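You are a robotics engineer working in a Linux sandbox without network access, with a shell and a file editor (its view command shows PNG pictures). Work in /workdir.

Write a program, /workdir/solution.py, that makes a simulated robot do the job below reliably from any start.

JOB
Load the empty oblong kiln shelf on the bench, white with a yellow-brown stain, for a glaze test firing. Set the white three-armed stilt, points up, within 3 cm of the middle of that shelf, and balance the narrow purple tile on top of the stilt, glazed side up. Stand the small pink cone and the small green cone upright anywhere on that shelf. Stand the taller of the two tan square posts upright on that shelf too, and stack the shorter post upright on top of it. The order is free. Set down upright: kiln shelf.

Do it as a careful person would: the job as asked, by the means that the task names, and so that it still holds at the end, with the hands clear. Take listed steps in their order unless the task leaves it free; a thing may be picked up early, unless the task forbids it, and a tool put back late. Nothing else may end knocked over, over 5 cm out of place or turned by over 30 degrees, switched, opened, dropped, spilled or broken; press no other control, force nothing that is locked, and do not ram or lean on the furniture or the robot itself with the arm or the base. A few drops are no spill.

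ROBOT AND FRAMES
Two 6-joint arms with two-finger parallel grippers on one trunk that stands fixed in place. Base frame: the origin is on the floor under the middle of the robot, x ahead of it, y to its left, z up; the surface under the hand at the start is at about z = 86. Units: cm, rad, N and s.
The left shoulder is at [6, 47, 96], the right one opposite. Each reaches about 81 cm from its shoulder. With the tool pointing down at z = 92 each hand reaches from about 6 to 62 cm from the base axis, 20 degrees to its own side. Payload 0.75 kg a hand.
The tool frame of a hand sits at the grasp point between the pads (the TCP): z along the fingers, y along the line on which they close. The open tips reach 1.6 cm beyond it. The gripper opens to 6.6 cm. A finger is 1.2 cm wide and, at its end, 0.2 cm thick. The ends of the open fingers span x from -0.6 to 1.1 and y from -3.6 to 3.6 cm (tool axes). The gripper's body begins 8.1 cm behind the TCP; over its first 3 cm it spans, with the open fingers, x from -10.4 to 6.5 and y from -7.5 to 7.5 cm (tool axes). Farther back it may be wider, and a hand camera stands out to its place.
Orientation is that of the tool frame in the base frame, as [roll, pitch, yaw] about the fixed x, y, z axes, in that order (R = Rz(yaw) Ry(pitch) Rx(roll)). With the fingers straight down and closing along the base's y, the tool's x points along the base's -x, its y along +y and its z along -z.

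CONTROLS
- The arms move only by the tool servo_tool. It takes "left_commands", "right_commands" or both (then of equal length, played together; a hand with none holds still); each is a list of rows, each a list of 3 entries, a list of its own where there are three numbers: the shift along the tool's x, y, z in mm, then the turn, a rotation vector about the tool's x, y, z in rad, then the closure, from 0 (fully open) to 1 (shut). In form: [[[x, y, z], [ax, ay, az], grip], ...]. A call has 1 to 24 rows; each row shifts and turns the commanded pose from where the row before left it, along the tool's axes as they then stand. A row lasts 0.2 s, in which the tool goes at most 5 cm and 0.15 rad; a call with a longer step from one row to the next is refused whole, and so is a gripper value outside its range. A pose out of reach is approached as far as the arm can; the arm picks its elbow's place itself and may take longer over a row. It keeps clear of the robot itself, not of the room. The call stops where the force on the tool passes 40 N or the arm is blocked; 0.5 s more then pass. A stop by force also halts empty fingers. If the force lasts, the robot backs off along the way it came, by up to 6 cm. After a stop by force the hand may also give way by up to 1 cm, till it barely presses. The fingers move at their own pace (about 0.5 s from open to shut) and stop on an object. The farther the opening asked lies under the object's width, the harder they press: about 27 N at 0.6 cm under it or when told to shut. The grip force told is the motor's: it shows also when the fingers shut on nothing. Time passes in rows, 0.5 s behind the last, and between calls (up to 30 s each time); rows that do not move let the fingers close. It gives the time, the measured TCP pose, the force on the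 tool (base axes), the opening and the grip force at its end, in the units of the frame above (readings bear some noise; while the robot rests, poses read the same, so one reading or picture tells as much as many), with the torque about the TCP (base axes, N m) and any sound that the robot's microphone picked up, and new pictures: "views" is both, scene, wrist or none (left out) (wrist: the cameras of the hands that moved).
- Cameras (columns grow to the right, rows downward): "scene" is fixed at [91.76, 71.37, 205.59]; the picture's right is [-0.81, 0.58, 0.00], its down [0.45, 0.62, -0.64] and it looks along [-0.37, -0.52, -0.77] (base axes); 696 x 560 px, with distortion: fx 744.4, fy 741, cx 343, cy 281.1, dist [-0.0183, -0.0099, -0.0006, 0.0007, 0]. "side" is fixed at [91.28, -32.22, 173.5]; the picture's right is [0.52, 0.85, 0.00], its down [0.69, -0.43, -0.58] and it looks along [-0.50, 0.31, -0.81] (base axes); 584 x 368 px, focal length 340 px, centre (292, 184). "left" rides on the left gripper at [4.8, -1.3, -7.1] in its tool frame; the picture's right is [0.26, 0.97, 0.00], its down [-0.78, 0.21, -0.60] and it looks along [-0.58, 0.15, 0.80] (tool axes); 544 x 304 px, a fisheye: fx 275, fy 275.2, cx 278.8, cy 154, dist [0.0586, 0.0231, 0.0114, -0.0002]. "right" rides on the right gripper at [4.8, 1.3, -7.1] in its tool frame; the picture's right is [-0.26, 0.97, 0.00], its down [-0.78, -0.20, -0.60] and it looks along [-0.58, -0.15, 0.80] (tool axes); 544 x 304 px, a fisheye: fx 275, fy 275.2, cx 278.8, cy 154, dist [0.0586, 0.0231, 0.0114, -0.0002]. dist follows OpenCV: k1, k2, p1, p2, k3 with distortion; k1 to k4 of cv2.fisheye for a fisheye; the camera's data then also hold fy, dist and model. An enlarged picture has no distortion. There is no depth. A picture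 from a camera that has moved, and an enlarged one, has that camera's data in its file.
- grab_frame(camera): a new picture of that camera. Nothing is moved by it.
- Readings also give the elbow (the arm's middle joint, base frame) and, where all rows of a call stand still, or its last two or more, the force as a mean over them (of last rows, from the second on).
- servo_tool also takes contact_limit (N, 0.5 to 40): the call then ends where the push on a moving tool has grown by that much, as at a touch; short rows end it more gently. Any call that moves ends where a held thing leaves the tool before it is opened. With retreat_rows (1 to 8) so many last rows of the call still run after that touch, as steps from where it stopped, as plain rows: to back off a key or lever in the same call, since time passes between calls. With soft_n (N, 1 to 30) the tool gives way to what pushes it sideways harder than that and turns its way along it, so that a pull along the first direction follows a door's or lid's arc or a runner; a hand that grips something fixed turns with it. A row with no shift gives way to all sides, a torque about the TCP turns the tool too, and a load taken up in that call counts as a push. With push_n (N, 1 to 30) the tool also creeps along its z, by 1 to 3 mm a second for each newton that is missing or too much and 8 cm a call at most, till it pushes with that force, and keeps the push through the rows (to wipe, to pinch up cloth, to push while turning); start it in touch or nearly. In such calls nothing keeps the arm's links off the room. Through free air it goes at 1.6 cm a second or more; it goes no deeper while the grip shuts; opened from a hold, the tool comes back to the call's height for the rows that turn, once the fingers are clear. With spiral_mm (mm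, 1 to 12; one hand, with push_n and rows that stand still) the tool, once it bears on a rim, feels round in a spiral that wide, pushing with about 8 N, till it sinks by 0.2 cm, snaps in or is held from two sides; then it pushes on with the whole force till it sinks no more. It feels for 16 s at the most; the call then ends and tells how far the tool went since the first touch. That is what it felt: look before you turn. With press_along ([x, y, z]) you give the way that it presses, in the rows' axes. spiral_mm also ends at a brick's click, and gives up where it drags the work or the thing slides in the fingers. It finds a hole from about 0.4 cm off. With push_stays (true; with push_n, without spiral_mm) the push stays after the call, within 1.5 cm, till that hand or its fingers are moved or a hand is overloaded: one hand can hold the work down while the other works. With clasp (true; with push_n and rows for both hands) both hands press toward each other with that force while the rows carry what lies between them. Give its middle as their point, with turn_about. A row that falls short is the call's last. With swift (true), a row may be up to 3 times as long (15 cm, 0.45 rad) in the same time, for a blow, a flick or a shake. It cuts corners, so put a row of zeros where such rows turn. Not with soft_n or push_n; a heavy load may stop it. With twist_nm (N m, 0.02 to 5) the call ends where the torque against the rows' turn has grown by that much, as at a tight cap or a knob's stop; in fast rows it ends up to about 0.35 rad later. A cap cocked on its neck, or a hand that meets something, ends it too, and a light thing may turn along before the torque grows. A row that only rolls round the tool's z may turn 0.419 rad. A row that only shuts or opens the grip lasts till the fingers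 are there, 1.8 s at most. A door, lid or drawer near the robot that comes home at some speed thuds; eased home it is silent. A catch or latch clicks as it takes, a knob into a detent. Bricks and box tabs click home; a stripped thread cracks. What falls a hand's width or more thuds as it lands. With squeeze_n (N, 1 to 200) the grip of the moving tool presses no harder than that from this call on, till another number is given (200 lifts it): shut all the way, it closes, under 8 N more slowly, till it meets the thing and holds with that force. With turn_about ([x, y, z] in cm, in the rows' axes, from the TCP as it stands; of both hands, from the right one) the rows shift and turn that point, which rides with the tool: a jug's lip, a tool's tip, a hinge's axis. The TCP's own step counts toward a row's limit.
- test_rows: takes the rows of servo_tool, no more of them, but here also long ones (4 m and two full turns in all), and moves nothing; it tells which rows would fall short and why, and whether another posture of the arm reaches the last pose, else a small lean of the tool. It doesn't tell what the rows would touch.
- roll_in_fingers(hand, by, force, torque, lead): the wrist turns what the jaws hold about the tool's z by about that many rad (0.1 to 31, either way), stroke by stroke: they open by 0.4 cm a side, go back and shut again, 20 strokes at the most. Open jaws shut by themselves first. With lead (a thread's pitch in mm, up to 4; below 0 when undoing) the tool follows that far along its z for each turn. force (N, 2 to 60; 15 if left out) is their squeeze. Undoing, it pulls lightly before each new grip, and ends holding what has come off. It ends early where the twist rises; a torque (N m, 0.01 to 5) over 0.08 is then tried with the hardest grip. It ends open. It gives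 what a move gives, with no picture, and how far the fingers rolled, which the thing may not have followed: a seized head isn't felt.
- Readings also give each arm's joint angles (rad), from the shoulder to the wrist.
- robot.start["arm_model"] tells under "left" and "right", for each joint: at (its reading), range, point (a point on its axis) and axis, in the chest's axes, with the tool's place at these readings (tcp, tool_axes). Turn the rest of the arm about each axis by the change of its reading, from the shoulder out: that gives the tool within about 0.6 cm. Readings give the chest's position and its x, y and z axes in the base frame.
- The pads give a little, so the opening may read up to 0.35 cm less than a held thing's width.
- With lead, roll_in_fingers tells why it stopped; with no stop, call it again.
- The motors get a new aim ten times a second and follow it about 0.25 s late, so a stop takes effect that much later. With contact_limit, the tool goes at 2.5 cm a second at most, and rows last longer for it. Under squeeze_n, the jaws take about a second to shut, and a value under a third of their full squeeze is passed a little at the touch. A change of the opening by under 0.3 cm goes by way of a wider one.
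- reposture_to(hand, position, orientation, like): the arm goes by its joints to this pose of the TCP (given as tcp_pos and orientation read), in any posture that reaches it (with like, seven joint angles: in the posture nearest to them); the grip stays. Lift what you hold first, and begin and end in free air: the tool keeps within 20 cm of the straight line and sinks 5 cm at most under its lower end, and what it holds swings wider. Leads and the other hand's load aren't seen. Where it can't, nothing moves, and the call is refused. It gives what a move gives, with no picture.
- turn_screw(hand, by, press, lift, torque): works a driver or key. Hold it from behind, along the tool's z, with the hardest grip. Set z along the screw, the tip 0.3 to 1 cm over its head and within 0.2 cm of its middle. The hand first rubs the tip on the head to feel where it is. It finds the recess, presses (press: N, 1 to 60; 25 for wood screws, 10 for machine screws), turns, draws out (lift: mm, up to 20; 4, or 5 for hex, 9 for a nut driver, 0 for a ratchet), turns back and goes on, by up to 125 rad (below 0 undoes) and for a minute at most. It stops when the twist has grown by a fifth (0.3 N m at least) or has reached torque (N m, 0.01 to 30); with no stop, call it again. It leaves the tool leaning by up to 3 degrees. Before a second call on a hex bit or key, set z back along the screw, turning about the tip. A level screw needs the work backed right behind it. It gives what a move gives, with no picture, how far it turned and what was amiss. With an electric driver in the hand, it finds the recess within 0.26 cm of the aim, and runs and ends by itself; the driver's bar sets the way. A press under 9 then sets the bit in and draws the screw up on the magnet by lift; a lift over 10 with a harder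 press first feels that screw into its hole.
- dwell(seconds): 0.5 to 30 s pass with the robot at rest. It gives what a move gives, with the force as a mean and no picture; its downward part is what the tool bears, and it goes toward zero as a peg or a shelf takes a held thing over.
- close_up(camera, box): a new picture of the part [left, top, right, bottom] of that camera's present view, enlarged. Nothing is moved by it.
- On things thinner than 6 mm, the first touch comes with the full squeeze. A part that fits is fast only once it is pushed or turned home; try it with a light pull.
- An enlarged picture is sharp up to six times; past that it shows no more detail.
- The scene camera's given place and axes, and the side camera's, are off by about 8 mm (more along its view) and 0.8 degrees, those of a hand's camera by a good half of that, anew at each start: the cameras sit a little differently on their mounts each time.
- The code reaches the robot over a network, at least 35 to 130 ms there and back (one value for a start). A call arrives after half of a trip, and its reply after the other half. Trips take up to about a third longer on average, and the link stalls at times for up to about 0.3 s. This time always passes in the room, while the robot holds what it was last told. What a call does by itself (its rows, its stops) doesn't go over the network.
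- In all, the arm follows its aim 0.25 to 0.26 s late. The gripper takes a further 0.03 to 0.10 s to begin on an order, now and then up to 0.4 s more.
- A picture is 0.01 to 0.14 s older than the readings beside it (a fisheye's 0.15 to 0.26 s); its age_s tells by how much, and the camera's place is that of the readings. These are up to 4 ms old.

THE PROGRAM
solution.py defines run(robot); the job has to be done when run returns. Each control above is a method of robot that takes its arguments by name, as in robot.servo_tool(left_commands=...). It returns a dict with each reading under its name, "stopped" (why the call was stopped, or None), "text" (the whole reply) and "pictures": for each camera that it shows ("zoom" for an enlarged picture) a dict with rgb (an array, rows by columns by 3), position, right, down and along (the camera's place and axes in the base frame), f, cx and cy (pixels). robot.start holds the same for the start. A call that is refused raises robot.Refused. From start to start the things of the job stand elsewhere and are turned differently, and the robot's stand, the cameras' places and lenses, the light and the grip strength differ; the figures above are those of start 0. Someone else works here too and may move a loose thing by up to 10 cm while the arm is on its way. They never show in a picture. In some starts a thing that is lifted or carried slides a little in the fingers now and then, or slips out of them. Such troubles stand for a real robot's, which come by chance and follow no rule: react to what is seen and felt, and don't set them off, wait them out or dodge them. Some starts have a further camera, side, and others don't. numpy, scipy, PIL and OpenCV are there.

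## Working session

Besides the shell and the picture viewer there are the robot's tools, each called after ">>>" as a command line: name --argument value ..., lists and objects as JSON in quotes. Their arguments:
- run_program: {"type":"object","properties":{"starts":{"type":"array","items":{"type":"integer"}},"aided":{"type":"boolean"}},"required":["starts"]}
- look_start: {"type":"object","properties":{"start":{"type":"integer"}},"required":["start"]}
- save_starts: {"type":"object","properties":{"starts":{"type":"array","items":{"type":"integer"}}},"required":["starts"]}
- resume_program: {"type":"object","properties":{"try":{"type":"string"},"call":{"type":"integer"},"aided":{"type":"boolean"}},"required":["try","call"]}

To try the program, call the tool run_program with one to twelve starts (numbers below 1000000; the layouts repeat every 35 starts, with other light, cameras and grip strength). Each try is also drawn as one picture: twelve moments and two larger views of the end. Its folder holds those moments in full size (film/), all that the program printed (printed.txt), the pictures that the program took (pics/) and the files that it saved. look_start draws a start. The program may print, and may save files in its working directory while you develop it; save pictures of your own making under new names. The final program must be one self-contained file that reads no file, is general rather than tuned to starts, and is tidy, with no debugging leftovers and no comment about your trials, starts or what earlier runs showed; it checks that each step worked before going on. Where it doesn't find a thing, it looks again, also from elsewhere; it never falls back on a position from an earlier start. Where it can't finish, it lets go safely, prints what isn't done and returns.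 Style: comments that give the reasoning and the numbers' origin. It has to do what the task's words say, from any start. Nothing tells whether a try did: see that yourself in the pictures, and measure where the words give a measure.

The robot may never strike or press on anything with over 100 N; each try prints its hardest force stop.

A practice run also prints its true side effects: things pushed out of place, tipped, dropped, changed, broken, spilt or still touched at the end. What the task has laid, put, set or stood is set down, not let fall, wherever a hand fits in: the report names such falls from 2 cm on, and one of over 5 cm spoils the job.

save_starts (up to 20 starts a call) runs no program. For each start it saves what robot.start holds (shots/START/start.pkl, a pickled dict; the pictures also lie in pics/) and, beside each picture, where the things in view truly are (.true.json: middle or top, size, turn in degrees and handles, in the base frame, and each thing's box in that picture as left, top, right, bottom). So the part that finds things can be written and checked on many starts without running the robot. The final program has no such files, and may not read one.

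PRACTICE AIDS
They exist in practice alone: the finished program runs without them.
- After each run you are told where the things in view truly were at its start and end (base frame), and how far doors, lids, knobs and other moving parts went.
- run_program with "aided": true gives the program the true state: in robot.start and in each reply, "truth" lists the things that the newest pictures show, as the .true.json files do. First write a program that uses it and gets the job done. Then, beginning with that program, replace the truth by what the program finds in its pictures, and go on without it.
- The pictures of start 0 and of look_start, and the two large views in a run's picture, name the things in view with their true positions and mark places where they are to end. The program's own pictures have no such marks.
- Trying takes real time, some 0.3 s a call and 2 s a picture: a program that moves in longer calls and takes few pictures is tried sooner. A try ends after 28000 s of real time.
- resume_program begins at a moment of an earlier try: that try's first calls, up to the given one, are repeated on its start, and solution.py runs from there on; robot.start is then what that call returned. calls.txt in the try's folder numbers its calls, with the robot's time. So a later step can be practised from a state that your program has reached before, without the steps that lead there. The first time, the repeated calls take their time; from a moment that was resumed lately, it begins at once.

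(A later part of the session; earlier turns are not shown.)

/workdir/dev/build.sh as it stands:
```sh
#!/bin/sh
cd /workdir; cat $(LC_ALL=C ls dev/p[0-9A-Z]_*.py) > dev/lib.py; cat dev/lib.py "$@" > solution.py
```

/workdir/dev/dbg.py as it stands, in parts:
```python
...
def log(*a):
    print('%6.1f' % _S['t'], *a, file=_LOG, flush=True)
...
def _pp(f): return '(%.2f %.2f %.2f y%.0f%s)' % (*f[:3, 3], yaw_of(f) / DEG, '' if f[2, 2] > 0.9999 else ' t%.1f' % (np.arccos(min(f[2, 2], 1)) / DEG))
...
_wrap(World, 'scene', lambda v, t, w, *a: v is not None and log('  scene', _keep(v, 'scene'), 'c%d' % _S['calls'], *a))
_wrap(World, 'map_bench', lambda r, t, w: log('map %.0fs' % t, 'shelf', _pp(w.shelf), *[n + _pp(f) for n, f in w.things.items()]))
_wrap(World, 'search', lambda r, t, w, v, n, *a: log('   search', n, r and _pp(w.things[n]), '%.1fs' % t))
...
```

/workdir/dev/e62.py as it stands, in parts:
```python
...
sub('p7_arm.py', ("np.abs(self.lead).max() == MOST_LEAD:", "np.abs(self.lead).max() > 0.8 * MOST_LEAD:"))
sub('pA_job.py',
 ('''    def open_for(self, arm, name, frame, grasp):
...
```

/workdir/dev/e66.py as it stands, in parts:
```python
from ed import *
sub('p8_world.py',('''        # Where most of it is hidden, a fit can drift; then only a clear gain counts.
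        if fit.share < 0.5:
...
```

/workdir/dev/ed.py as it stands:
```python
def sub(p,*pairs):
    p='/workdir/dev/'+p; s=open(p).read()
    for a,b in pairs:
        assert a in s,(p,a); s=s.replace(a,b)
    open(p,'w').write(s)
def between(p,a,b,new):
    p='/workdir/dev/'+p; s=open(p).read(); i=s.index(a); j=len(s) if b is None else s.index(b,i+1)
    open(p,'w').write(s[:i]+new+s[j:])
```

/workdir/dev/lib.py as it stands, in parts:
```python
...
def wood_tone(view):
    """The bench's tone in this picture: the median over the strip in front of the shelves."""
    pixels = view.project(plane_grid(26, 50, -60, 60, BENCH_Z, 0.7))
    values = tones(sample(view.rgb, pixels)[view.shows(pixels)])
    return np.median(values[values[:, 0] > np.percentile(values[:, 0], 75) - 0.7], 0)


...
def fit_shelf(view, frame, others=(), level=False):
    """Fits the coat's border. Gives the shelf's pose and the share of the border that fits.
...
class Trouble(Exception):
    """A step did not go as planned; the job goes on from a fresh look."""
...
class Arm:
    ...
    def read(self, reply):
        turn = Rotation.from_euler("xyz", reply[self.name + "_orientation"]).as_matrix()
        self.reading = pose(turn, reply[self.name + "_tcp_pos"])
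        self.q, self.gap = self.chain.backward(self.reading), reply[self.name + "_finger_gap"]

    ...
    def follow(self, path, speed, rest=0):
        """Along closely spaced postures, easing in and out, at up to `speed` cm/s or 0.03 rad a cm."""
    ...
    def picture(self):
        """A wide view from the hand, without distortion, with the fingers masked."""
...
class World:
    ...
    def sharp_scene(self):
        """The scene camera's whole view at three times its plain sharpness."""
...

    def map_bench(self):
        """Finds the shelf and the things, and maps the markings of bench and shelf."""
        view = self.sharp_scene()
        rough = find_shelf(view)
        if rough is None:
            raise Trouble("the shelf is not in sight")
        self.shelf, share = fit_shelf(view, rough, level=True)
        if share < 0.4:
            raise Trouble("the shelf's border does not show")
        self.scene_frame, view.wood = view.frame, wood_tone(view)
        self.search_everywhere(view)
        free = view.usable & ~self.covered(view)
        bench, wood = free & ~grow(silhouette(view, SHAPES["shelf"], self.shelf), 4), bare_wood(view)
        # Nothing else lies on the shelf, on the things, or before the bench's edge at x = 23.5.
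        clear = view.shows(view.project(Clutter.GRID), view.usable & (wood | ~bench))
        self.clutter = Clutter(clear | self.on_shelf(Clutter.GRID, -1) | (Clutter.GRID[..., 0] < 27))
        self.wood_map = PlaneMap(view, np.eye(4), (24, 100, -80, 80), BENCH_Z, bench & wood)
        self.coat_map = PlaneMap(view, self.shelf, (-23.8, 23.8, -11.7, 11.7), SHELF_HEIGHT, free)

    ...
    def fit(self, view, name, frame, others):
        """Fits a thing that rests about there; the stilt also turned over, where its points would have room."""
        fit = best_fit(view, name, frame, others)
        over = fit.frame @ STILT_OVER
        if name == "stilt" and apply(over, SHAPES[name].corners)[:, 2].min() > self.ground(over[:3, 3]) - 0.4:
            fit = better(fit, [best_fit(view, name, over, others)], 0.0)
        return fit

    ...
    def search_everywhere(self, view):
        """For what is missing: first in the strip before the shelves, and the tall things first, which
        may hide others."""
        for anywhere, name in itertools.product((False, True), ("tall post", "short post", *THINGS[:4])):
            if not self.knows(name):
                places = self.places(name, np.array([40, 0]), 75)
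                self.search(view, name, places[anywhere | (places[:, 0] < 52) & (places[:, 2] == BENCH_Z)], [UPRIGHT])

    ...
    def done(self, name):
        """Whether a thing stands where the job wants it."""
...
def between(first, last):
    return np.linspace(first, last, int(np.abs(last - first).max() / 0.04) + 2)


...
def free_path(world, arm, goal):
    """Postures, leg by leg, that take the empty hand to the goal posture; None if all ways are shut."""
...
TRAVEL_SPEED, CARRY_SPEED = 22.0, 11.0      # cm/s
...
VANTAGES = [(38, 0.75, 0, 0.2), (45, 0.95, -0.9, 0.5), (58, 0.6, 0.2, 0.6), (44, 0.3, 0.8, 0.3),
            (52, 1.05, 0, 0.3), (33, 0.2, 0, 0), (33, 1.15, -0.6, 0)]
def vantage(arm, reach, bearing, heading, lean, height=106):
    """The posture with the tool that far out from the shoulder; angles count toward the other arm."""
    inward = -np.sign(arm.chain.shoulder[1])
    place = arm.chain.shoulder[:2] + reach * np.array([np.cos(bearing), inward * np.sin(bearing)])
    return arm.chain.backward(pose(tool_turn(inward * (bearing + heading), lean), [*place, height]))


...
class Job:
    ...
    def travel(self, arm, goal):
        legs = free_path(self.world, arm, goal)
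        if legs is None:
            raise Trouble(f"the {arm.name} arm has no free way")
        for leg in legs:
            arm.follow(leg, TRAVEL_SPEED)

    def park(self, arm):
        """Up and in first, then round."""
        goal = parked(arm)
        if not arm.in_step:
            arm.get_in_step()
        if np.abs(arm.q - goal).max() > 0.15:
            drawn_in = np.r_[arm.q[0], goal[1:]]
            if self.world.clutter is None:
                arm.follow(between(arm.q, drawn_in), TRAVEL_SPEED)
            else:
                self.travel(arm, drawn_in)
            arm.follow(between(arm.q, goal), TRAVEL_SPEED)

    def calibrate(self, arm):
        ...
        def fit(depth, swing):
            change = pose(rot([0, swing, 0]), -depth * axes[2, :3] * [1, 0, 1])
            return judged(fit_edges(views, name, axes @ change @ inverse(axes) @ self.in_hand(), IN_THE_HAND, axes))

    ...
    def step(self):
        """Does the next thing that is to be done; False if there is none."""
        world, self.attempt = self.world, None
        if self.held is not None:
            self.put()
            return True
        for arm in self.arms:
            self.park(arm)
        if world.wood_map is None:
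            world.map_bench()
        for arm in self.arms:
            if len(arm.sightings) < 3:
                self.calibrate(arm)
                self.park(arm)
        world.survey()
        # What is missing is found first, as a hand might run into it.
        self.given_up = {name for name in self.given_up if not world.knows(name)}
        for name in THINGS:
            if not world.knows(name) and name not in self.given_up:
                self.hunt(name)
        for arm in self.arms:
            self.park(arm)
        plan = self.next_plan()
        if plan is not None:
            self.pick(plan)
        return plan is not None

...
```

```bash
cd /workdir/dev; cat > e67.py <<'E'
from ed import *
between('p8_world.py','    def map_bench(self):','        self.search_everywhere(view)\n        free =','''    def place_shelf(self, view, hints):
        """Fits the shelf and levels the view; if it is not found there, from other cameras' rough poses of it."""
        given, best = view.frame, (0.4, None, None)
        for rough in itertools.chain([find_shelf(view)], hints):
            if rough is not None:
                view.frame = given
                shelf, share = fit_shelf(view, rough, level=True)
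                best = max(best, (share, shelf, view.frame), key=lambda each: each[0])
            # With one end amiss, five sixths of the border still fit.
            if best[0] > 0.85:
                break
        if best[1] is None:
            raise Trouble("the shelf is not in sight")
        _, self.shelf, view.frame = best

    def map_bench(self, hints):
        """Finds the shelf and the things, and maps the markings of bench and shelf."""
        view = self.sharp_scene()
        self.place_shelf(view, hints)
        self.scene_frame, view.wood = view.frame, wood_tone(view)
''')
sub('pA_job.py',('''        legs = free_path(self.world, arm, goal)
        if legs is None:''','''        """Till the bench is mapped, the arms only go between postures high above it."""
        legs = [between(arm.q, goal)] if self.world.clutter is None else free_path(self.world, arm, goal)
        if legs is None:'''),
('''            drawn_in = np.r_[arm.q[0], goal[1:]]
            if self.world.clutter is None:
                arm.follow(between(arm.q, drawn_in), TRAVEL_SPEED)
            else:
                self.travel(arm, drawn_in)
            arm.follow(between(arm.q, goal), TRAVEL_SPEED)
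''','''            self.travel(arm, np.r_[arm.q[0], goal[1:]])
            arm.follow(between(arm.q, goal), TRAVEL_SPEED)

    def shelf_hints(self):
        """Where the shelf seems to be from the hands, one vantage point after another."""
        for place, arm in itertools.product(VANTAGES[:3], self.arms):
            self.travel(arm, vantage(arm, *place))
            view = arm.picture()
            self.park(arm)
            yield find_shelf(view)
'''),('world.map_bench()','world.map_bench(self.shelf_hints())'))
sub('dbg.py',("lambda r, t, w: log('map","lambda r, t, w, h: log('map"))
E
python e67.py; cat > sab3.py <<'E'


# ======== practice only: the scene camera's colour search fails; the job stops after the stilt ========
_ofs = find_shelf
def find_shelf(view):
    r = None if view.frame[2, 3] > 150 else _ofs(view)
    log('find_shelf', view.frame[:3, 3], r is not None and _pp(r)); return r
_onp = Job.next_plan
Job.next_plan = lambda self: None if self.world.done('stilt') else _onp(self)
E
sh build.sh dev/dbg.py dev/sab3.py; awk 'length>120' lib.py; python -c "import ast;ast.parse(open('/workdir/solution.py').read())"; sed -n '/def map_bench/,/def covered/p' p8_world.py
```

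```text
    def map_bench(self, hints):
        """Finds the shelf and the things, and maps the markings of bench and shelf."""
        view = self.sharp_scene()
        self.place_shelf(view, hints)
        self.scene_frame, view.wood = view.frame, wood_tone(view)
        self.search_everywhere(view)
        free = view.usable & ~self.covered(view)
        bench, wood = free & ~grow(silhouette(view, SHAPES["shelf"], self.shelf), 4), bare_wood(view)
        # Nothing else lies on the shelf, on the things, or before the bench's edge at x = 23.5.
        clear = view.shows(view.project(Clutter.GRID), view.usable & (wood | ~bench))
        self.clutter = Clutter(clear | self.on_shelf(Clutter.GRID, -1) | (Clutter.GRID[..., 0] < 27))
        self.wood_map = PlaneMap(view, np.eye(4), (24, 100, -80, 80), BENCH_Z, bench & wood)
        self.coat_map = PlaneMap(view, self.shelf, (-23.8, 23.8, -11.7, 11.7), SHELF_HEIGHT, free)

    def covered(self, view):
```

>>> run_program --starts '[3553,3590,3516]' --aided true

```text
start 3553: the program ran to its end; ended at 219 s after 103 calls; force stops 0; side effects: none; picture: runs/028_start3553/film.png
truly, at the start (base frame, cm): kiln stilt middle [35.6, 15.0, 87.2], turned 151.0 degrees; half kiln shelf top [59.2, 14.4, 88.2], turned -102.0 degrees; liner tile middle [33.8, -1.4, 86.5], turned -48.0 degrees; firing cone middle [29.4, -11.3, 87.1], turned -110.0 degrees; guard cone middle [46.4, -22.7, 87.1], turned -80.0 degrees; kiln post middle [31.5, 24.1, 91.1], turned 68.0 degrees; short kiln post middle [33.0, 32.4, 88.5], turned -134.0 degrees; firing cone tip middle [29.4, -11.4, 89.5], turned to 0.0 degrees (shut 0.0, open 95.0); guard cone tip middle [46.4, -22.8, 89.5], turned to 0.0 degrees (shut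 0.0, open 95.0); half kiln shelf middle [59.2, 14.4, 87.1], turned -102.0 degrees
truly, at the end (base frame, cm): kiln stilt middle [59.0, 13.9, 89.4], turned -76.0 degrees; half kiln shelf top [59.2, 14.4, 88.2], turned -102.0 degrees; liner tile middle [33.8, -1.4, 86.5], turned -48.0 degrees; firing cone middle [29.4, -11.3, 87.1], turned -110.0 degrees; guard cone middle [46.4, -22.7, 87.1], turned -80.0 degrees; kiln post middle [31.5, 24.1, 91.1], turned 68.0 degrees; short kiln post middle [33.0, 32.4, 88.5], turned -134.0 degrees
truly, parts that move: firing cone tip turns from 0 (shut) to 95 (open) degrees: 0 at the start, 0 to 0 on the way, 0 at the end; guard cone tip turns from 0 (shut) to 95 (open) degrees: 0 at the start, 0 to 0 on the way, 0 at the end
Looking again, as the stilt is not where it was.
Not done: tile, pink cone, green cone, tall post, short post.
sim 219 real 229 cpu 49 calls 103 pics 31

start 3590: the program ran to its end; ended at 183 s after 93 calls; force stops 0; side effects: none; picture: runs/028_start3590/film.png
truly, at the start (base frame, cm): kiln stilt middle [37.1, -18.8, 87.2], turned 151.0 degrees; half kiln shelf top [67.9, -23.0, 88.2], turned 108.0 degrees; liner tile middle [37.3, -34.4, 86.5], turned 126.0 degrees; firing cone middle [27.0, -35.9, 87.1], turned -35.0 degrees; guard cone middle [35.1, -54.1, 87.1], turned -107.0 degrees; kiln post middle [27.2, -9.2, 91.1], turned 67.0 degrees; short kiln post middle [43.4, 12.1, 88.5], turned -84.0 degrees; firing cone tip middle [27.1, -35.9, 89.5], turned to 0.0 degrees (shut 0.0, open 95.0); guard cone tip middle [35.1, -54.2, 89.5], turned to 0.0 degrees (shut 0.0, open 95.0); kitchen scale tare button middle [54.4, 59.5, 87.9], slid to -0.0 (shut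 0.0, open 0.2); square tile middle [57.0, 47.0, 86.5], turned -96.0 degrees
truly, at the end (base frame, cm): kiln stilt middle [68.3, -22.4, 89.4], turned 60.0 degrees; half kiln shelf top [67.9, -23.0, 88.2], turned 108.0 degrees; liner tile middle [37.3, -34.4, 86.5], turned 126.0 degrees; firing cone middle [27.0, -35.9, 87.1], turned -35.0 degrees; guard cone middle [35.1, -54.1, 87.1], turned -107.0 degrees; kiln post middle [27.2, -9.2, 91.1], turned 67.0 degrees; short kiln post middle [43.4, 12.1, 88.5], turned -84.0 degrees; guard cone tip middle [35.1, -54.2, 89.5], turned to 0.0 degrees (shut 0.0, open 95.0); firing cone tip middle [27.1, -35.9, 89.5], turned to 0.0 degrees (shut 0.0, open 95.0)
truly, parts that move: firing cone tip turns from 0 (shut) to 95 (open) degrees: 0 at the start, 0 to 0 on the way, 0 at the end; guard cone tip turns from 0 (shut) to 95 (open) degrees: 0 at the start, 0 to 0 on the way, 0 at the end; kitchen scale tare button slides from 0 (shut) to 2 (open) mm: -0 at the start, -0 to -0 on the way, -0 at the end; second kiln isolator lever turns from -40 (shut) to 40 (open) degrees: 40 at the start, 40 to 40 on the way, 40 at the end
Not done: tile, pink cone, green cone, tall post, short post.
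sim 183 real 201 cpu 42 calls 93 pics 32

start 3516: the program ran to its end; ended at 172 s after 88 calls; force stops 0; side effects: none; picture: runs/028_start3516/film.png
truly, at the start (base frame, cm): kiln stilt middle [38.9, -12.2, 87.2], turned -60.0 degrees; half kiln shelf top [71.5, -17.1, 88.2], turned -57.0 degrees; liner tile middle [35.7, -20.9, 86.5], turned -13.0 degrees; firing cone middle [41.6, -29.2, 87.1], turned 74.0 degrees; guard cone middle [37.2, -42.3, 87.1], turned 44.0 degrees; kiln post middle [42.5, -0.3, 91.1], turned -4.0 degrees; short kiln post middle [35.2, 22.3, 88.5], turned 67.0 degrees; firing cone tip middle [41.6, -29.1, 89.5], turned to 0.0 degrees (shut 0.0, open 95.0); guard cone tip middle [37.3, -42.2, 89.5], turned to 0.0 degrees (shut 0.0, open 95.0)
truly, at the end (base frame, cm): kiln stilt middle [71.5, -17.7, 89.4], turned -14.0 degrees; half kiln shelf top [71.5, -17.1, 88.2], turned -57.0 degrees; liner tile middle [35.7, -20.9, 86.5], turned -13.0 degrees; firing cone middle [41.6, -29.2, 87.1], turned 74.0 degrees; guard cone middle [37.2, -42.3, 87.1], turned 44.0 degrees; kiln post middle [42.5, -0.3, 91.1], turned -4.0 degrees; short kiln post middle [35.2, 22.3, 88.5], turned 67.0 degrees; guard cone tip middle [37.3, -42.2, 89.5], turned to 0.0 degrees (shut 0.0, open 95.0)
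truly, parts that move: firing cone tip turns from 0 (shut) to 95 (open) degrees: 0 at the start, 0 to 0 on the way, 0 at the end; guard cone tip turns from 0 (shut) to 95 (open) degrees: 0 at the start, 0 to 0 on the way, 0 at the end
Not done: tile, pink cone, green cone, tall post, short post.
sim 172 real 188 cpu 39 calls 88 pics 30
```

```bash
cd /workdir; sh dev/build.sh dev/dbg.py; cp dev/p*.py keep/
```

```text
(no output)
```

>>> run_program --starts '[3775,3812,3849,3886,3923,3960,3997,4034,4071,4108,4145,4182]' --aided true

```text
start 3775: the program ran to its end; ended at 558 s after 284 calls; force stops 0; side effects: none; picture: runs/029_start3775/film.png
truly, at the start (base frame, cm): kiln stilt middle [27.2, 5.2, 87.2], turned 168.0 degrees; half kiln shelf top [54.6, 11.4, 88.2], turned -76.0 degrees; liner tile middle [32.9, -5.0, 86.5], turned -90.0 degrees; firing cone middle [26.9, -10.5, 87.1], turned 157.0 degrees; guard cone middle [25.2, -31.6, 87.1], turned 108.0 degrees; kiln post middle [31.5, 22.3, 91.1], turned 148.0 degrees; short kiln post middle [26.1, 33.5, 88.5], turned 1.0 degrees; firing cone tip middle [26.8, -10.5, 89.5], turned to 0.0 degrees (shut 0.0, open 95.0); guard cone tip middle [25.2, -31.5, 89.5], turned to 0.0 degrees (shut 0.0, open 95.0); half kiln shelf middle [54.6, 11.4, 87.1], turned -76.0 degrees
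truly, at the end (base frame, cm): kiln stilt middle [54.3, 11.9, 89.4], turned 120.0 degrees; half kiln shelf top [54.6, 11.4, 88.2], turned -76.0 degrees; liner tile middle [54.3, 10.9, 89.9], turned -30.0 degrees; firing cone middle [51.0, -9.3, 89.3], turned 135.0 degrees; guard cone middle [62.9, -6.3, 89.3], turned -136.0 degrees; kiln post middle [43.5, 26.6, 93.3], turned 150.0 degrees; short kiln post middle [43.4, 26.5, 100.9], turned -31.0 degrees
truly, parts that move: firing cone tip turns from 0 (shut) to 95 (open) degrees: 0 at the start, 0 to 0 on the way, 0 at the end; guard cone tip turns from 0 (shut) to 95 (open) degrees: 0 at the start, 0 to 0 on the way, 0 at the end
The shelf is loaded.
sim 558 real 1005 cpu 172 calls 284 pics 95

start 3812: the program ran to its end; ended at 565 s after 308 calls; force stops 0; side effects: none; picture: runs/029_start3812/film.png
truly, at the start (base frame, cm): kiln stilt middle [32.3, 8.6, 87.2], turned -61.0 degrees; half kiln shelf top [64.9, 16.6, 88.2], turned 69.0 degrees; liner tile middle [32.4, -0.2, 86.5], turned -21.0 degrees; firing cone middle [25.9, -7.8, 87.1], turned -166.0 degrees; guard cone middle [38.8, -19.3, 87.1], turned 22.0 degrees; kiln post middle [31.2, 28.1, 91.1], turned -97.0 degrees; short kiln post middle [30.2, 35.5, 88.5], turned 138.0 degrees; guard cone tip middle [38.9, -19.3, 89.5], turned to 0.0 degrees (shut 0.0, open 95.0); firing cone tip middle [25.8, -7.8, 89.5], turned to 0.0 degrees (shut 0.0, open 95.0); half kiln shelf middle [64.9, 16.6, 87.1], turned 69.0 degrees
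truly, at the end (base frame, cm): kiln stilt middle [65.0, 16.9, 89.4], turned 15.0 degrees; half kiln shelf top [64.9, 16.6, 88.2], turned 69.0 degrees; liner tile middle [64.2, 16.2, 89.9], turned -15.0 degrees; firing cone middle [51.3, 5.0, 89.3], turned -136.0 degrees; guard cone middle [57.4, -2.9, 89.3], turned 134.0 degrees; kiln post middle [64.7, 35.4, 93.3], turned -16.0 degrees; short kiln post middle [64.6, 35.4, 100.9], turned -105.0 degrees
truly, parts that move: guard cone tip turns from 0 (shut) to 95 (open) degrees: 0 at the start, 0 to 0 on the way, 0 at the end; firing cone tip turns from 0 (shut) to 95 (open) degrees: 0 at the start, 0 to 0 on the way, 0 at the end; dial turns from 0 (shut) to 355 (open) degrees: 0 at the start, 0 to 0 on the way, 0 at the end
Looking again, as the stilt is not where it was.
Looking again, as the short post has shifted in the fingers.
The shelf is loaded.
sim 565 real 951 cpu 140 calls 308 pics 99

start 3849: the program ran to its end; ended at 536 s after 278 calls; force stops 0; side effects: none; picture: runs/029_start3849/film.png
truly, at the start (base frame, cm): kiln stilt middle [31.6, 7.0, 87.2], turned -109.0 degrees; half kiln shelf top [52.6, 7.4, 88.2], turned 87.0 degrees; liner tile middle [30.2, -6.1, 86.5], turned -110.0 degrees; firing cone middle [25.2, -24.0, 87.1], turned 66.0 degrees; guard cone middle [35.5, -24.8, 87.1], turned 121.0 degrees; kiln post middle [28.5, 19.0, 91.1], turned -124.0 degrees; short kiln post middle [29.1, 41.9, 88.5], turned -103.0 degrees; firing cone tip middle [25.3, -23.9, 89.5], turned to 0.0 degrees (shut 0.0, open 95.0); guard cone tip middle [35.5, -24.8, 89.5], turned to 0.0 degrees (shut 0.0, open 95.0); half kiln shelf middle [52.6, 7.4, 87.1], turned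 87.0 degrees
truly, at the end (base frame, cm): kiln stilt middle [53.1, 7.5, 89.4], turned 15.0 degrees; half kiln shelf top [52.6, 7.4, 88.2], turned 87.0 degrees; liner tile middle [52.3, 6.9, 89.9], turned -15.0 degrees; firing cone middle [44.7, -11.4, 89.3], turned 44.0 degrees; guard cone middle [58.6, -12.0, 89.3], turned 30.0 degrees; kiln post middle [46.6, 26.8, 93.3], turned -118.0 degrees; short kiln post middle [46.5, 26.6, 100.9], turned -118.0 degrees
truly, parts that move: firing cone tip turns from 0 (shut) to 95 (open) degrees: 0 at the start, 0 to 0 on the way, 0 at the end; guard cone tip turns from 0 (shut) to 95 (open) degrees: 0 at the start, 0 to 0 on the way, 0 at the end
The shelf is loaded.
sim 536 real 884 cpu 128 calls 278 pics 90

start 3886: the program ran to its end; ended at 555 s after 298 calls; force stops 0; side effects: none; picture: runs/029_start3886/film.png
truly, at the start (base frame, cm): kiln stilt middle [29.1, 19.0, 87.2], turned 2.0 degrees; half kiln shelf top [53.3, 13.3, 88.2], turned -88.0 degrees; liner tile middle [27.0, -0.4, 86.5], turned 92.0 degrees; firing cone middle [28.7, -15.6, 87.1], turned 47.0 degrees; guard cone middle [35.7, -26.4, 87.1], turned -45.0 degrees; kiln post middle [32.1, 32.3, 91.1], turned -27.0 degrees; short kiln post middle [37.2, 43.0, 88.5], turned 96.0 degrees; firing cone tip middle [28.8, -15.5, 89.5], turned to 0.0 degrees (shut 0.0, open 95.0); guard cone tip middle [35.8, -26.5, 89.5], turned to 0.0 degrees (shut 0.0, open 95.0); half kiln shelf middle [53.3, 13.3, 87.1], turned -88.0 degrees
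truly, at the end (base frame, cm): kiln stilt middle [53.0, 12.7, 89.4], turned -106.0 degrees; half kiln shelf top [53.3, 13.3, 88.2], turned -88.0 degrees; liner tile middle [53.0, 13.0, 89.9], turned 165.0 degrees; firing cone middle [45.4, -8.0, 89.3], turned 44.0 degrees; guard cone middle [59.3, -7.5, 89.3], turned 28.0 degrees; kiln post middle [46.0, 30.5, 93.3], turned -15.0 degrees; short kiln post middle [45.9, 30.5, 100.9], turned 74.0 degrees
truly, parts that move: firing cone tip turns from 0 (shut) to 95 (open) degrees: 0 at the start, 0 to 0 on the way, 0 at the end; guard cone tip turns from 0 (shut) to 95 (open) degrees: 0 at the start, 0 to 0 on the way, 0 at the end
Looking again, as the green cone is not where it was.
The shelf is loaded.
sim 555 real 966 cpu 153 calls 298 pics 94

start 3923: the program ran to its end; ended at 547 s after 283 calls; force stops 0; side effects: none; picture: runs/029_start3923/film.png
truly, at the start (base frame, cm): kiln stilt middle [25.9, 5.8, 87.2], turned 67.0 degrees; half kiln shelf top [58.7, 5.2, 88.2], turned -77.0 degrees; liner tile middle [29.6, -2.8, 86.5], turned -19.0 degrees; firing cone middle [26.2, -12.8, 87.1], turned 76.0 degrees; guard cone middle [36.1, -32.2, 87.1], turned 51.0 degrees; kiln post middle [29.8, 14.2, 91.1], turned 73.0 degrees; short kiln post middle [26.1, 24.7, 88.5], turned -12.0 degrees; firing cone tip middle [26.2, -12.7, 89.5], turned to 0.0 degrees (shut 0.0, open 95.0); guard cone tip middle [36.1, -32.1, 89.5], turned to 0.0 degrees (shut 0.0, open 95.0); half kiln shelf middle [58.7, 5.2, 87.1], turned -77.0 degrees
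truly, at the end (base frame, cm): kiln stilt middle [59.2, 5.4, 89.4], turned 30.0 degrees; half kiln shelf top [58.7, 5.2, 88.2], turned -77.0 degrees; liner tile middle [59.2, 5.8, 89.9], turned -59.0 degrees; firing cone middle [55.0, -17.2, 89.3], turned 28.0 degrees; guard cone middle [54.8, -8.3, 89.3], turned 104.0 degrees; kiln post middle [47.5, 22.3, 93.3], turned 60.0 degrees; short kiln post middle [47.6, 22.4, 100.9], turned -31.0 degrees
truly, parts that move: firing cone tip turns from 0 (shut) to 95 (open) degrees: 0 at the start, 0 to 0 on the way, 0 at the end; guard cone tip turns from 0 (shut) to 95 (open) degrees: 0 at the start, 0 to 0 on the way, 0 at the end; kitchen scale tare button slides from 0 (shut) to 2 (open) mm: -0 at the start, -0 to -0 on the way, -0 at the end
The shelf is loaded.
sim 547 real 962 cpu 151 calls 283 pics 93

start 3960: the program ran to its end; ended at 560 s after 305 calls; force stops 0; side effects: none; picture: runs/029_start3960/film.png
truly, at the start (base frame, cm): kiln stilt middle [30.8, 8.9, 87.2], turned -112.0 degrees; half kiln shelf top [63.0, 10.3, 88.2], turned 73.0 degrees; liner tile middle [38.8, 2.8, 86.5], turned -92.0 degrees; firing cone middle [26.4, -9.2, 87.1], turned 142.0 degrees; guard cone middle [40.0, -21.6, 87.1], turned 174.0 degrees; kiln post middle [28.4, 20.7, 91.1], turned 61.0 degrees; short kiln post middle [44.6, 46.0, 88.5], turned 148.0 degrees; firing cone tip middle [26.3, -9.2, 89.5], turned to 0.0 degrees (shut 0.0, open 95.0); guard cone tip middle [39.9, -21.6, 89.5], turned to 0.0 degrees (shut 0.0, open 95.0); half kiln shelf middle [63.0, 10.3, 87.1], turned 73.0 degrees
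truly, at the end (base frame, cm): kiln stilt middle [62.7, 11.0, 89.4], turned 45.0 degrees; half kiln shelf top [63.0, 10.3, 88.2], turned 73.0 degrees; liner tile middle [62.6, 10.9, 89.9], turned -45.0 degrees; firing cone middle [50.3, -7.6, 89.3], turned 134.0 degrees; guard cone middle [62.0, -11.3, 89.3], turned -135.0 degrees; kiln post middle [61.4, 29.1, 93.3], turned 75.0 degrees; short kiln post middle [61.3, 29.2, 100.9], turned 168.0 degrees
truly, parts that move: firing cone tip turns from 0 (shut) to 95 (open) degrees: 0 at the start, 0 to 0 on the way, 0 at the end; guard cone tip turns from 0 (shut) to 95 (open) degrees: 0 at the start, 0 to 0 on the way, 0 at the end
The shelf is loaded.
sim 560 real 960 cpu 140 calls 305 pics 99

start 3997: the program ran to its end; ended at 554 s after 293 calls; force stops 0; side effects: none; picture: runs/029_start3997/film.png
truly, at the start (base frame, cm): kiln stilt middle [34.5, -14.9, 87.2], turned 69.0 degrees; half kiln shelf top [64.5, -14.5, 88.2], turned -72.0 degrees; liner tile middle [42.0, -22.4, 86.5], turned -87.0 degrees; firing cone middle [32.0, -46.8, 87.1], turned 103.0 degrees; guard cone middle [29.8, -40.2, 87.1], turned -110.0 degrees; kiln post middle [35.0, 7.3, 91.1], turned 19.0 degrees; short kiln post middle [39.6, 16.3, 88.5], turned -136.0 degrees; guard cone tip middle [29.8, -40.3, 89.5], turned to 0.0 degrees (shut 0.0, open 95.0); firing cone tip middle [32.0, -46.7, 89.5], turned to 0.0 degrees (shut 0.0, open 95.0); kitchen scale tare button middle [54.4, 59.5, 87.9], slid to -0.0 (shut 0.0, open 0.2); square tile middle [57.0, 47.0, 86.5], turned -96.0 degrees
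truly, at the end (base frame, cm): kiln stilt middle [64.1, -14.2, 89.4], turned 75.0 degrees; half kiln shelf top [64.5, -14.5, 88.2], turned -72.0 degrees; liner tile middle [64.4, -14.9, 89.9], turned -135.0 degrees; firing cone middle [63.4, -33.3, 89.3], turned 15.0 degrees; guard cone middle [53.0, -1.6, 89.3], turned -135.0 degrees; kiln post middle [58.1, 5.5, 93.3], turned -46.0 degrees; short kiln post middle [58.1, 5.2, 100.9], turned -47.0 degrees; kitchen scale tare button middle [54.4, 59.5, 87.9], slid to -0.0 (shut 0.0, open 0.2)
truly, parts that move: guard cone tip turns from 0 (shut) to 95 (open) degrees: 0 at the start, 0 to 0 on the way, 0 at the end; firing cone tip turns from 0 (shut) to 95 (open) degrees: 0 at the start, 0 to 0 on the way, 0 at the end; kitchen scale tare button slides from 0 (shut) to 2 (open) mm: -0 at the start, -0 to -0 on the way, -0 at the end; second kiln isolator lever turns from -40 (shut) to 40 (open) degrees: 40 at the start, 40 to 40 on the way, 40 at the end
The shelf is loaded.
sim 553 real 966 cpu 141 calls 293 pics 93

start 4034: the program ran to its end; ended at 737 s after 382 calls; force stops 0; side effects: none; picture: runs/029_start4034/film.png
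truly, at the start (base frame, cm): kiln stilt middle [37.1, -12.4, 87.2], turned -5.0 degrees; half kiln shelf top [74.0, -15.9, 88.2], turned 64.0 degrees; liner tile middle [33.4, -29.3, 86.5], turned -23.0 degrees; firing cone middle [28.5, -18.6, 87.1], turned -53.0 degrees; guard cone middle [29.9, -43.9, 87.1], turned 8.0 degrees; kiln post middle [36.6, -0.1, 91.1], turned -47.0 degrees; short kiln post middle [35.4, 13.3, 88.5], turned 43.0 degrees; guard cone tip middle [30.0, -43.9, 89.5], turned to 0.0 degrees (shut 0.0, open 95.0); firing cone tip middle [28.5, -18.7, 89.5], turned to 0.0 degrees (shut 0.0, open 95.0); kitchen scale tare button middle [54.4, 59.5, 87.9], slid to -0.0 (shut 0.0, open 0.2); square tile middle [57.0, 47.0, 86.5], turned -96.0 degrees
truly, at the end (base frame, cm): kiln stilt middle [73.8, -16.3, 89.4], turned -15.0 degrees; half kiln shelf top [74.0, -15.9, 88.2], turned 64.0 degrees; liner tile middle [73.4, -15.4, 89.9], turned -162.0 degrees; firing cone middle [58.6, -31.7, 89.3], turned -75.0 degrees; guard cone middle [71.8, -36.3, 89.3], turned -76.0 degrees; kiln post middle [66.3, -27.8, 93.3], turned -75.0 degrees; short kiln post middle [66.5, -28.0, 100.9], turned 14.0 degrees; kitchen scale tare button middle [54.4, 59.5, 87.9], slid to -0.0 (shut 0.0, open 0.2)
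truly, parts that move: guard cone tip turns from 0 (shut) to 95 (open) degrees: 0 at the start, 0 to 0 on the way, 0 at the end; firing cone tip turns from 0 (shut) to 95 (open) degrees: 0 at the start, 0 to 0 on the way, 0 at the end; kitchen scale tare button slides from 0 (shut) to 2 (open) mm: -0 at the start, -0 to -0 on the way, -0 at the end; second kiln isolator lever turns from -40 (shut) to 40 (open) degrees: 40 at the start, 40 to 40 on the way, 40 at the end
Looking again, as stopped in row 15 (right hand): the held thing left the tool; the commanded pose is now the measured one.
The shelf is loaded.
sim 737 real 1208 cpu 199 calls 382 pics 124

start 4071: the program ran to its end; ended at 735 s after 374 calls; force stops 0; side effects: none; picture: runs/029_start4071/film.png
truly, at the start (base frame, cm): kiln stilt middle [40.0, -2.7, 87.2], turned -9.0 degrees; half kiln shelf top [70.6, -10.2, 88.2], turned 106.0 degrees; liner tile middle [46.0, -26.3, 86.5], turned 83.0 degrees; firing cone middle [31.1, -19.4, 87.1], turned -50.0 degrees; guard cone middle [45.4, -45.9, 87.1], turned -141.0 degrees; kiln post middle [32.2, 14.2, 91.1], turned -45.0 degrees; short kiln post middle [42.5, 24.2, 88.5], turned -119.0 degrees; firing cone tip middle [31.2, -19.5, 89.5], turned to 0.0 degrees (shut 0.0, open 95.0); guard cone tip middle [45.3, -45.9, 89.5], turned to 0.0 degrees (shut 0.0, open 95.0); half kiln shelf middle [70.6, -10.2, 87.1], turned 106.0 degrees
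truly, at the end (base frame, cm): kiln stilt middle [70.3, -10.7, 89.4], turned -45.0 degrees; half kiln shelf top [70.6, -10.2, 88.2], turned 106.0 degrees; liner tile middle [70.3, -10.5, 89.9], turned 46.0 degrees; firing cone middle [68.8, -29.0, 89.3], turned 13.0 degrees; guard cone middle [58.0, 2.6, 89.3], turned -45.0 degrees; kiln post middle [63.2, 9.5, 93.3], turned 60.0 degrees; short kiln post middle [62.9, 9.5, 100.9], turned -30.0 degrees; kitchen scale tare button middle [54.4, 69.5, 87.9], slid to -0.0 (shut 0.0, open 0.2)
truly, parts that move: firing cone tip turns from 0 (shut) to 95 (open) degrees: 0 at the start, 0 to 0 on the way, 0 at the end; guard cone tip turns from 0 (shut) to 95 (open) degrees: 0 at the start, 0 to 0 on the way, 0 at the end; kitchen scale tare button slides from 0 (shut) to 2 (open) mm: -0 at the start, -0 to -0 on the way, -0 at the end
Looking again, as the stilt has shifted in the fingers.
The shelf is loaded.
sim 735 real 1148 cpu 175 calls 374 pics 108

start 4108: the program ran to its end; ended at 550 s after 288 calls; force stops 0; side effects: none; picture: runs/029_start4108/film.png
truly, at the start (base frame, cm): kiln stilt middle [42.9, 21.5, 87.2], turned -95.0 degrees; half kiln shelf top [62.2, 24.9, 88.2], turned 95.0 degrees; liner tile middle [34.3, 11.4, 86.5], turned -34.0 degrees; firing cone middle [29.5, -0.7, 87.1], turned -125.0 degrees; guard cone middle [31.4, -21.8, 87.1], turned 128.0 degrees; kiln post middle [29.6, 34.9, 91.1], turned -174.0 degrees; short kiln post middle [32.6, 42.2, 88.5], turned -118.0 degrees; guard cone tip middle [31.4, -21.7, 89.5], turned to 0.0 degrees (shut 0.0, open 95.0)
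truly, at the end (base frame, cm): kiln stilt middle [62.1, 24.4, 89.4], turned -106.0 degrees; half kiln shelf top [62.2, 24.9, 88.2], turned 95.0 degrees; liner tile middle [62.2, 24.4, 89.9], turned -15.0 degrees; firing cone middle [53.8, 41.7, 89.3], turned -1.0 degrees; guard cone middle [55.3, 3.3, 89.3], turned -136.0 degrees; kiln post middle [66.0, 42.8, 93.3], turned 179.0 degrees; short kiln post middle [65.9, 42.8, 100.9], turned -176.0 degrees
truly, parts that move: guard cone tip turns from 0 (shut) to 95 (open) degrees: 0 at the start, 0 to 0 on the way, 0 at the end; firing cone tip turns from 0 (shut) to 95 (open) degrees: 0 at the start, 0 to 0 on the way, 0 at the end
Looking again, as the stilt is not where it was.
The shelf is loaded.
sim 550 real 1003 cpu 160 calls 288 pics 93

start 4145: the program ran to its end; ended at 570 s after 304 calls; force stops 0; side effects: none; picture: runs/029_start4145/film.png
truly, at the start (base frame, cm): kiln stilt middle [25.9, 16.9, 87.2], turned 12.0 degrees; half kiln shelf top [68.3, 4.6, 88.2], turned 95.0 degrees; liner tile middle [30.9, 1.2, 86.5], turned 8.0 degrees; firing cone middle [32.7, -11.8, 87.1], turned 24.0 degrees; guard cone middle [32.9, -28.0, 87.1], turned 114.0 degrees; kiln post middle [47.4, 27.6, 91.1], turned 123.0 degrees; short kiln post middle [30.5, 31.0, 88.5], turned 160.0 degrees; firing cone tip middle [32.8, -11.7, 89.5], turned to 0.0 degrees (shut 0.0, open 95.0); guard cone tip middle [32.8, -27.9, 89.5], turned to 0.0 degrees (shut 0.0, open 95.0)
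truly, at the end (base frame, cm): kiln stilt middle [66.6, 5.6, 89.4], turned 135.0 degrees; half kiln shelf top [68.3, 4.6, 88.2], turned 95.0 degrees; liner tile middle [67.1, 4.5, 89.9], turned -15.0 degrees; firing cone middle [61.7, -17.1, 89.3], turned 30.0 degrees; guard cone middle [60.8, -8.3, 89.3], turned -164.0 degrees; kiln post middle [57.9, 24.8, 93.3], turned 151.0 degrees; short kiln post middle [58.1, 24.9, 100.9], turned 151.0 degrees
truly, parts that move: firing cone tip turns from 0 (shut) to 95 (open) degrees: 0 at the start, 0 to 0 on the way, 0 at the end; guard cone tip turns from 0 (shut) to 95 (open) degrees: 0 at the start, 0 to 0 on the way, 0 at the end
The shelf is loaded.
sim 570 real 963 cpu 143 calls 304 pics 96

start 4182: the program ran to its end; ended at 632 s after 338 calls; force stops 0; side effects: none; picture: runs/029_start4182/film.png
truly, at the start (base frame, cm): kiln stilt middle [37.7, 6.0, 87.2], turned -131.0 degrees; half kiln shelf top [65.0, 18.0, 88.2], turned -109.0 degrees; liner tile middle [40.8, -9.4, 86.5], turned -99.0 degrees; firing cone middle [29.6, -1.7, 87.1], turned 94.0 degrees; guard cone middle [44.8, -27.1, 87.1], turned 13.0 degrees; kiln post middle [31.7, 18.7, 91.1], turned 79.0 degrees; short kiln post middle [40.0, 34.7, 88.5], turned -161.0 degrees; firing cone tip middle [29.6, -1.6, 89.5], turned to 0.0 degrees (shut 0.0, open 95.0); guard cone tip middle [44.9, -27.1, 89.5], turned to 0.0 degrees (shut 0.0, open 95.0); half kiln shelf middle [65.0, 18.0, 87.1], turned -109.0 degrees
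truly, at the end (base frame, cm): kiln stilt middle [65.4, 17.9, 89.4], turned -1.0 degrees; half kiln shelf top [65.0, 18.0, 88.2], turned -109.0 degrees; liner tile middle [64.4, 17.5, 89.9], turned -31.0 degrees; firing cone middle [53.1, 5.3, 89.3], turned 135.0 degrees; guard cone middle [61.6, -2.9, 89.3], turned 135.0 degrees; kiln post middle [62.4, 37.3, 93.3], turned 74.0 degrees; short kiln post middle [62.3, 37.2, 100.9], turned -107.0 degrees; kitchen scale tare button middle [54.4, 69.5, 87.9], slid to -0.0 (shut 0.0, open 0.2)
truly, parts that move: firing cone tip turns from 0 (shut) to 95 (open) degrees: 0 at the start, 0 to 0 on the way, 0 at the end; guard cone tip turns from 0 (shut) to 95 (open) degrees: 0 at the start, 0 to 0 on the way, 0 at the end; kitchen scale tare button slides from 0 (shut) to 2 (open) mm: -0 at the start, -0 to -0 on the way, -0 at the end
Looking again, as the stilt is not where it was.
The shelf is loaded.
sim 632 real 1030 cpu 158 calls 338 pics 107
```

```bash
cd /workdir; echo == 4034; grep -B5 -A14 'TROUBLE' runs/029_start4034/log.txt | grep -v 'gap [0-9.]* ->' | cut -c1-150; grep PLAN runs/029_start4034/log.txt | cut -c1-140; echo == 4071;  grep -E 'PLAN|replan|TROUBLE|TRUTH stilt|in hand' runs/029_start4071/log.txt | cut -c1-170 | head -36; echo == 4145; grep -E 'map|PLAN stilt|replan stilt|END|TRUTH (stilt|shelf)' runs/029_start4145/log.txt | cut -c1-150 | sed -n '1,5p;$p'; grep 'TRUTH stilt' runs/029_start4145/log.txt | tail -3
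```

```text
== 4034
 309.8   scene v042 c157 [ 38.81 -30.06  88.65]
 309.8    in hand 0.96/0.41 0.27/0.54 u 0.73/0.39 0.26/0.54 n56 [-0.02 -0.03  0.22] [-1.28 -0.32  0.64] gap 1.8 (34.18 -28.21 88.08 y158 t1.8)
 309.8  replan tile 4.2 1s right False -> (74.41 -14.24 89.37 y15) lean 41 at [-4.97  0.02  0.63] c157
 317.7       TRUTH tile [ 37.7 -28.1  86.5] y-39.0 t0 foot 86.0
 317.7   CALL 158 servo_tool stopped in row 15 (right hand): the held thing left the tool; the commanded pose is now the measured one | stopped in row
 317.7 TROUBLE stopped in row 15 (right hand): the held thing left the tool; the commanded pose is now the measured one c158
 318.9 TROUBLE the tile has slipped out c159
 324.1   move right [ 47.53 -31.4   95.74] first [ 0.01 -0.03 -0.64] miss [ 0.01 -0.03 -0.64] 1.1 deg calls 1 lead [ 0. -0. -1. -0. -0.  0.]
 324.9   sync right c162 [  0. -20.  -4.   5.   1.   0.]
 335.5   scene v043 c166
 335.5   scene v044 c167 [ 74.55 -14.77  90.2 ]
 335.5    check stilt True q0.83 s1.00 [0. 0. 0.] [0. 0. 0.] 
 335.5   scene v045 c168 [ 43.04 -25.25  88.  ]
 335.5    search tile (39.03 -26.98 86.00 y141) 0.5s
 335.5    check tile True q0.00 s1.00 [-4.01 -1.74 -0.  ] [-0.   -0.   15.02] 
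 335.5 PLAN tile 6.7 0s right (39.03 -26.98 86.00 y141) -> (74.41 -14.24 89.37 y15) lean 46 at [-4.8   0.    0.55] c168
 350.9   look right v046 c174 was off [-0.03 -0.07  0.06] [-0.03 -0.02  0.07] deg sd 0.01 
 350.9    check tile True q0.98 s1.00 [ 0.    0.03 -0.  ] [ 0.    0.   -0.04] 
 350.9   move right [ 44.58 -31.44  92.05] first None miss [ 0.09 -0.    0.03] 0.4 deg calls 0 lead [ 0. -0. -0. -0. -0.  0.]
  77.6 PLAN stilt 9.1 2s right (37.71 -11.16 86.00 y-4) -> (73.98 -15.50 88.20 y-105) lean 56 at [-1.05  1.82  0.57] c41
 148.2 PLAN stilt 8.1 3s right (42.34 -16.22 86.00 y1) -> (74.55 -14.86 88.20 y-15) lean 46 at [-1.35 -2.34  0.55] c75
 230.1 PLAN tile 6.8 1s right (34.73 -28.25 86.00 y157) -> (74.41 -14.24 89.37 y15) lean 41 at [-4.8   0.    0.51] c116
 278.6 PLAN tile 6.8 1s right (34.56 -28.29 86.00 y158) -> (74.41 -14.24 89.37 y15) lean 41 at [-4.8   0.    0.51] c140
 335.5 PLAN tile 6.7 0s right (39.03 -26.98 86.00 y141) -> (74.41 -14.24 89.37 y15) lean 46 at [-4.8   0.    0.55] c168
 425.9 PLAN pink cone 1.2 1s right (29.74 -17.60 86.00 y-51) -> (60.61 -28.86 88.20 y-75) lean 10 at [0.   0.   0.28] c220
 490.2 PLAN green cone 3.7 0s right (31.28 -42.81 86.00 y9) -> (73.20 -34.97 88.20 y-75) lean 35 at [0.   0.   0.48] c255
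 567.5 PLAN tall post 3.6 1s right (37.74 1.11 86.00 y44) -> (67.62 -26.43 88.20 y15) lean 35 at [0.   0.   6.15] c296
 639.6 PLAN short post 5.1 3s right (36.52 14.49 86.00 y44) -> (67.66 -26.53 98.35 y15) lean 41 at [0.   0.   2.52] c331
== 4071
   0.0       TRUTH stilt [40.  -2.7 87.2] y-9.0 t0 foot 86.0
  86.7 PLAN stilt 8.4 2s right (38.24 -3.35 86.00 y111) -> (68.47 -12.18 88.20 y135) lean 56 at [-1.05 -1.82  0.57] c43
 116.3       TRUTH stilt [39.9 -2.7 87.2] y-6.0 t0 foot 86.0
 118.6       TRUTH stilt [40.  -2.8 89.2] y-6.0 t0 foot 87.9
 119.4    in hand 0.94/0.70 0.93/0.61 u 0.73/0.72 0.58/0.62 n104 [ 0.13  0.23 -0.21] [-4.21  0.46 -2.4 ] gap 1.07 (38.25 -3.52 88.15 y115)
 119.4  replan stilt 14.8 2s right False -> (27.30 -4.00 86.00 y90) lean 57 at [-1.38 -2.21  1.42] c63
 128.9       TRUTH stilt [29.  -3.8 89.2] y-31.0 t1 foot 87.9
 129.8    in hand 0.95/0.71 0.90/0.74 u 0.93/0.69 0.88/0.73 n104 [-0.03 -0.07  0.01] [ 1.15 -0.63  0.34] gap 1.07 (27.37 -4.31 88.15 y89 t1.3)
 136.2       TRUTH stilt [29.  -3.6 89. ] y-30.0 t0 foot 87.7
 137.4       TRUTH stilt [29.  -3.5 89.5] y-30.0 t0 foot 88.3
 139.7       TRUTH stilt [28.9 -3.6 87.7] y-30.0 t0 foot 86.4
 140.9       TRUTH stilt [29.  -3.6 87.2] y-30.0 t0 foot 86.0
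 143.3       TRUTH stilt [29.1 -3.4 87.2] y-30.0 t0 foot 86.0
 166.1 PLAN stilt 6.0 1s right (27.37 -3.96 86.00 y89) -> (68.82 -11.25 88.20 y-45) lean 46 at [-1.35 -2.34  0.55] c83
 192.8       TRUTH stilt [29.  -3.6 89.2] y-32.0 t1 foot 87.9
 193.6    in hand 0.72/0.07 0.00/0.00 u 0.00/0.00 0.00/0.00 n104 [ 0. -0. -0.] [ -0.   -85.94  -0.  ] gap 1.08 (28.90 -4.96 91.15 y89 t86.2)
 193.6  replan stilt 2.3 4s right False -> (27.30 -4.00 86.00 y90) lean -40 at [-1.43 -2.35  0.46] c98
 206.8       TRUTH stilt [29.4 -4.  88.8] y-31.0 t43 foot 86.0
 211.7       TRUTH stilt [29.3 -3.8 89. ] y-29.0 t54 foot 86.0
 212.5    in hand 0.78/0.07 0.79/0.90 u 0.00/0.00 0.43/0.54 n104 [ 0.03  0.04 -0.26] [-0.1  48.06 -0.83] gap 1.08 (28.55 -4.79 87.68 y91 t48.6)
 212.5 TROUBLE the stilt has shifted in the fingers c103
 220.0    in hand 0.84/0.06 0.87/0.86 u 0.70/0.06 0.54/0.90 n104 [ 0.13  0.05 -0.25] [-0.61  1.33  0.17] gap 1.08 (28.57 -4.85 87.74 y90 t49.9)
 220.0  replan stilt 4.6 1s right False -> (27.30 -4.00 86.00 y30) lean 10 at [-1.23 -2.2  -0.02] c107
 231.3       TRUTH stilt [29.1 -3.7 89.3] y-60.0 t23 foot 87.1
 235.7       TRUTH stilt [28.5 -3.9 89.3] y-90.0 t2 foot 88.0
 236.5    in hand 1.00/0.09 0.93/0.50 u 0.98/0.09 0.77/0.51 n104 [ 0.   -0.02 -0.02] [ 0.07 -1.89 -0.38] gap 1.08 (27.30 -4.12 88.24 y30 t1.5)
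 245.4       TRUTH stilt [28.5 -3.8 87.6] y-91.0 t1 foot 86.4
 246.6       TRUTH stilt [28.5 -3.8 87.2] y-91.0 t1 foot 86.0
 265.8 PLAN stilt 6.0 1s right (27.40 -4.05 86.00 y29) -> (68.82 -11.25 88.20 y75) lean 46 at [-1.35  2.34  0.55] c125
 293.0       TRUTH stilt [28.5 -3.9 89.3] y-92.0 t1 foot 88.0
 293.9    in hand 0.00/0.00 0.98/0.92 u 0.00/0.00 0.37/0.95 n4 [ 0.15  0.14 -0.27] [0.04 0.22 0.6 ] gap 1.1 (27.33 -4.05 88.21 y28)
 293.9  replan stilt 4.4 1s right False -> (68.82 -11.25 88.20 y75) lean 46 at [-1.25  2.11  0.44] c142
 300.9       TRUTH stilt [52.  -7.8 91.7] y-66.0 t1 foot 90.4
 301.7    in hand 0.00/0.00 0.93/0.90 u 0.00/0.00 0.93/0.90 n104 [ 0.  0. -0.] [0. 0. 0.] gap 1.1 (50.61 -8.01 90.62 y54)
 311.0       TRUTH stilt [ 70.4 -10.9  91.7] y-45.0 t1 foot 90.5
 311.8    in hand 0.00/0.00 0.83/0.88 u 0.00/0.00 0.76/0.87 n104 [-0.03 -0.01  0.09] [-0.43  0.16  0.15] gap 1.1 (69.01 -11.27 90.59 y75)
== 4145
   0.0       TRUTH stilt [25.9 16.9 87.2] y12.0 t0 foot 86.0
  21.0 map 12s shelf (67.71 4.29 86.00 y95) tall post(46.83 27.41 86.00 y32) short post(29.89 30.90 86.00 y70) stilt(24.52 16.67 86.00 y12) tile(30.18
  40.0       TRUTH shelf [68.3  4.6 87.1] y95.0 t0 foot 86.0
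  88.9 PLAN stilt 6.7 1s left (24.52 16.67 86.00 y12) -> (67.10 4.80 88.20 y135) lean 46 at [2.1  0.   0.55] c45
 119.2       TRUTH stilt [25.8 16.7 87.2] y11.0 t1 foot 86.0
 570.1 END shelf (67.71 4.29 86.00 y95) stilt(66.51 4.82 88.20 y135) tile(66.58 4.10 89.37 y-16) pink cone(61.01 -17.45 88.20 y30) green cone(60.15 -8
 162.5       TRUTH stilt [66.6  5.7 91.5] y135.0 t0 foot 90.3
 164.7       TRUTH stilt [66.5  5.6 89.7] y135.0 t0 foot 88.5
 165.9       TRUTH stilt [66.6  5.6 89.5] y135.0 t1 foot 88.2
```

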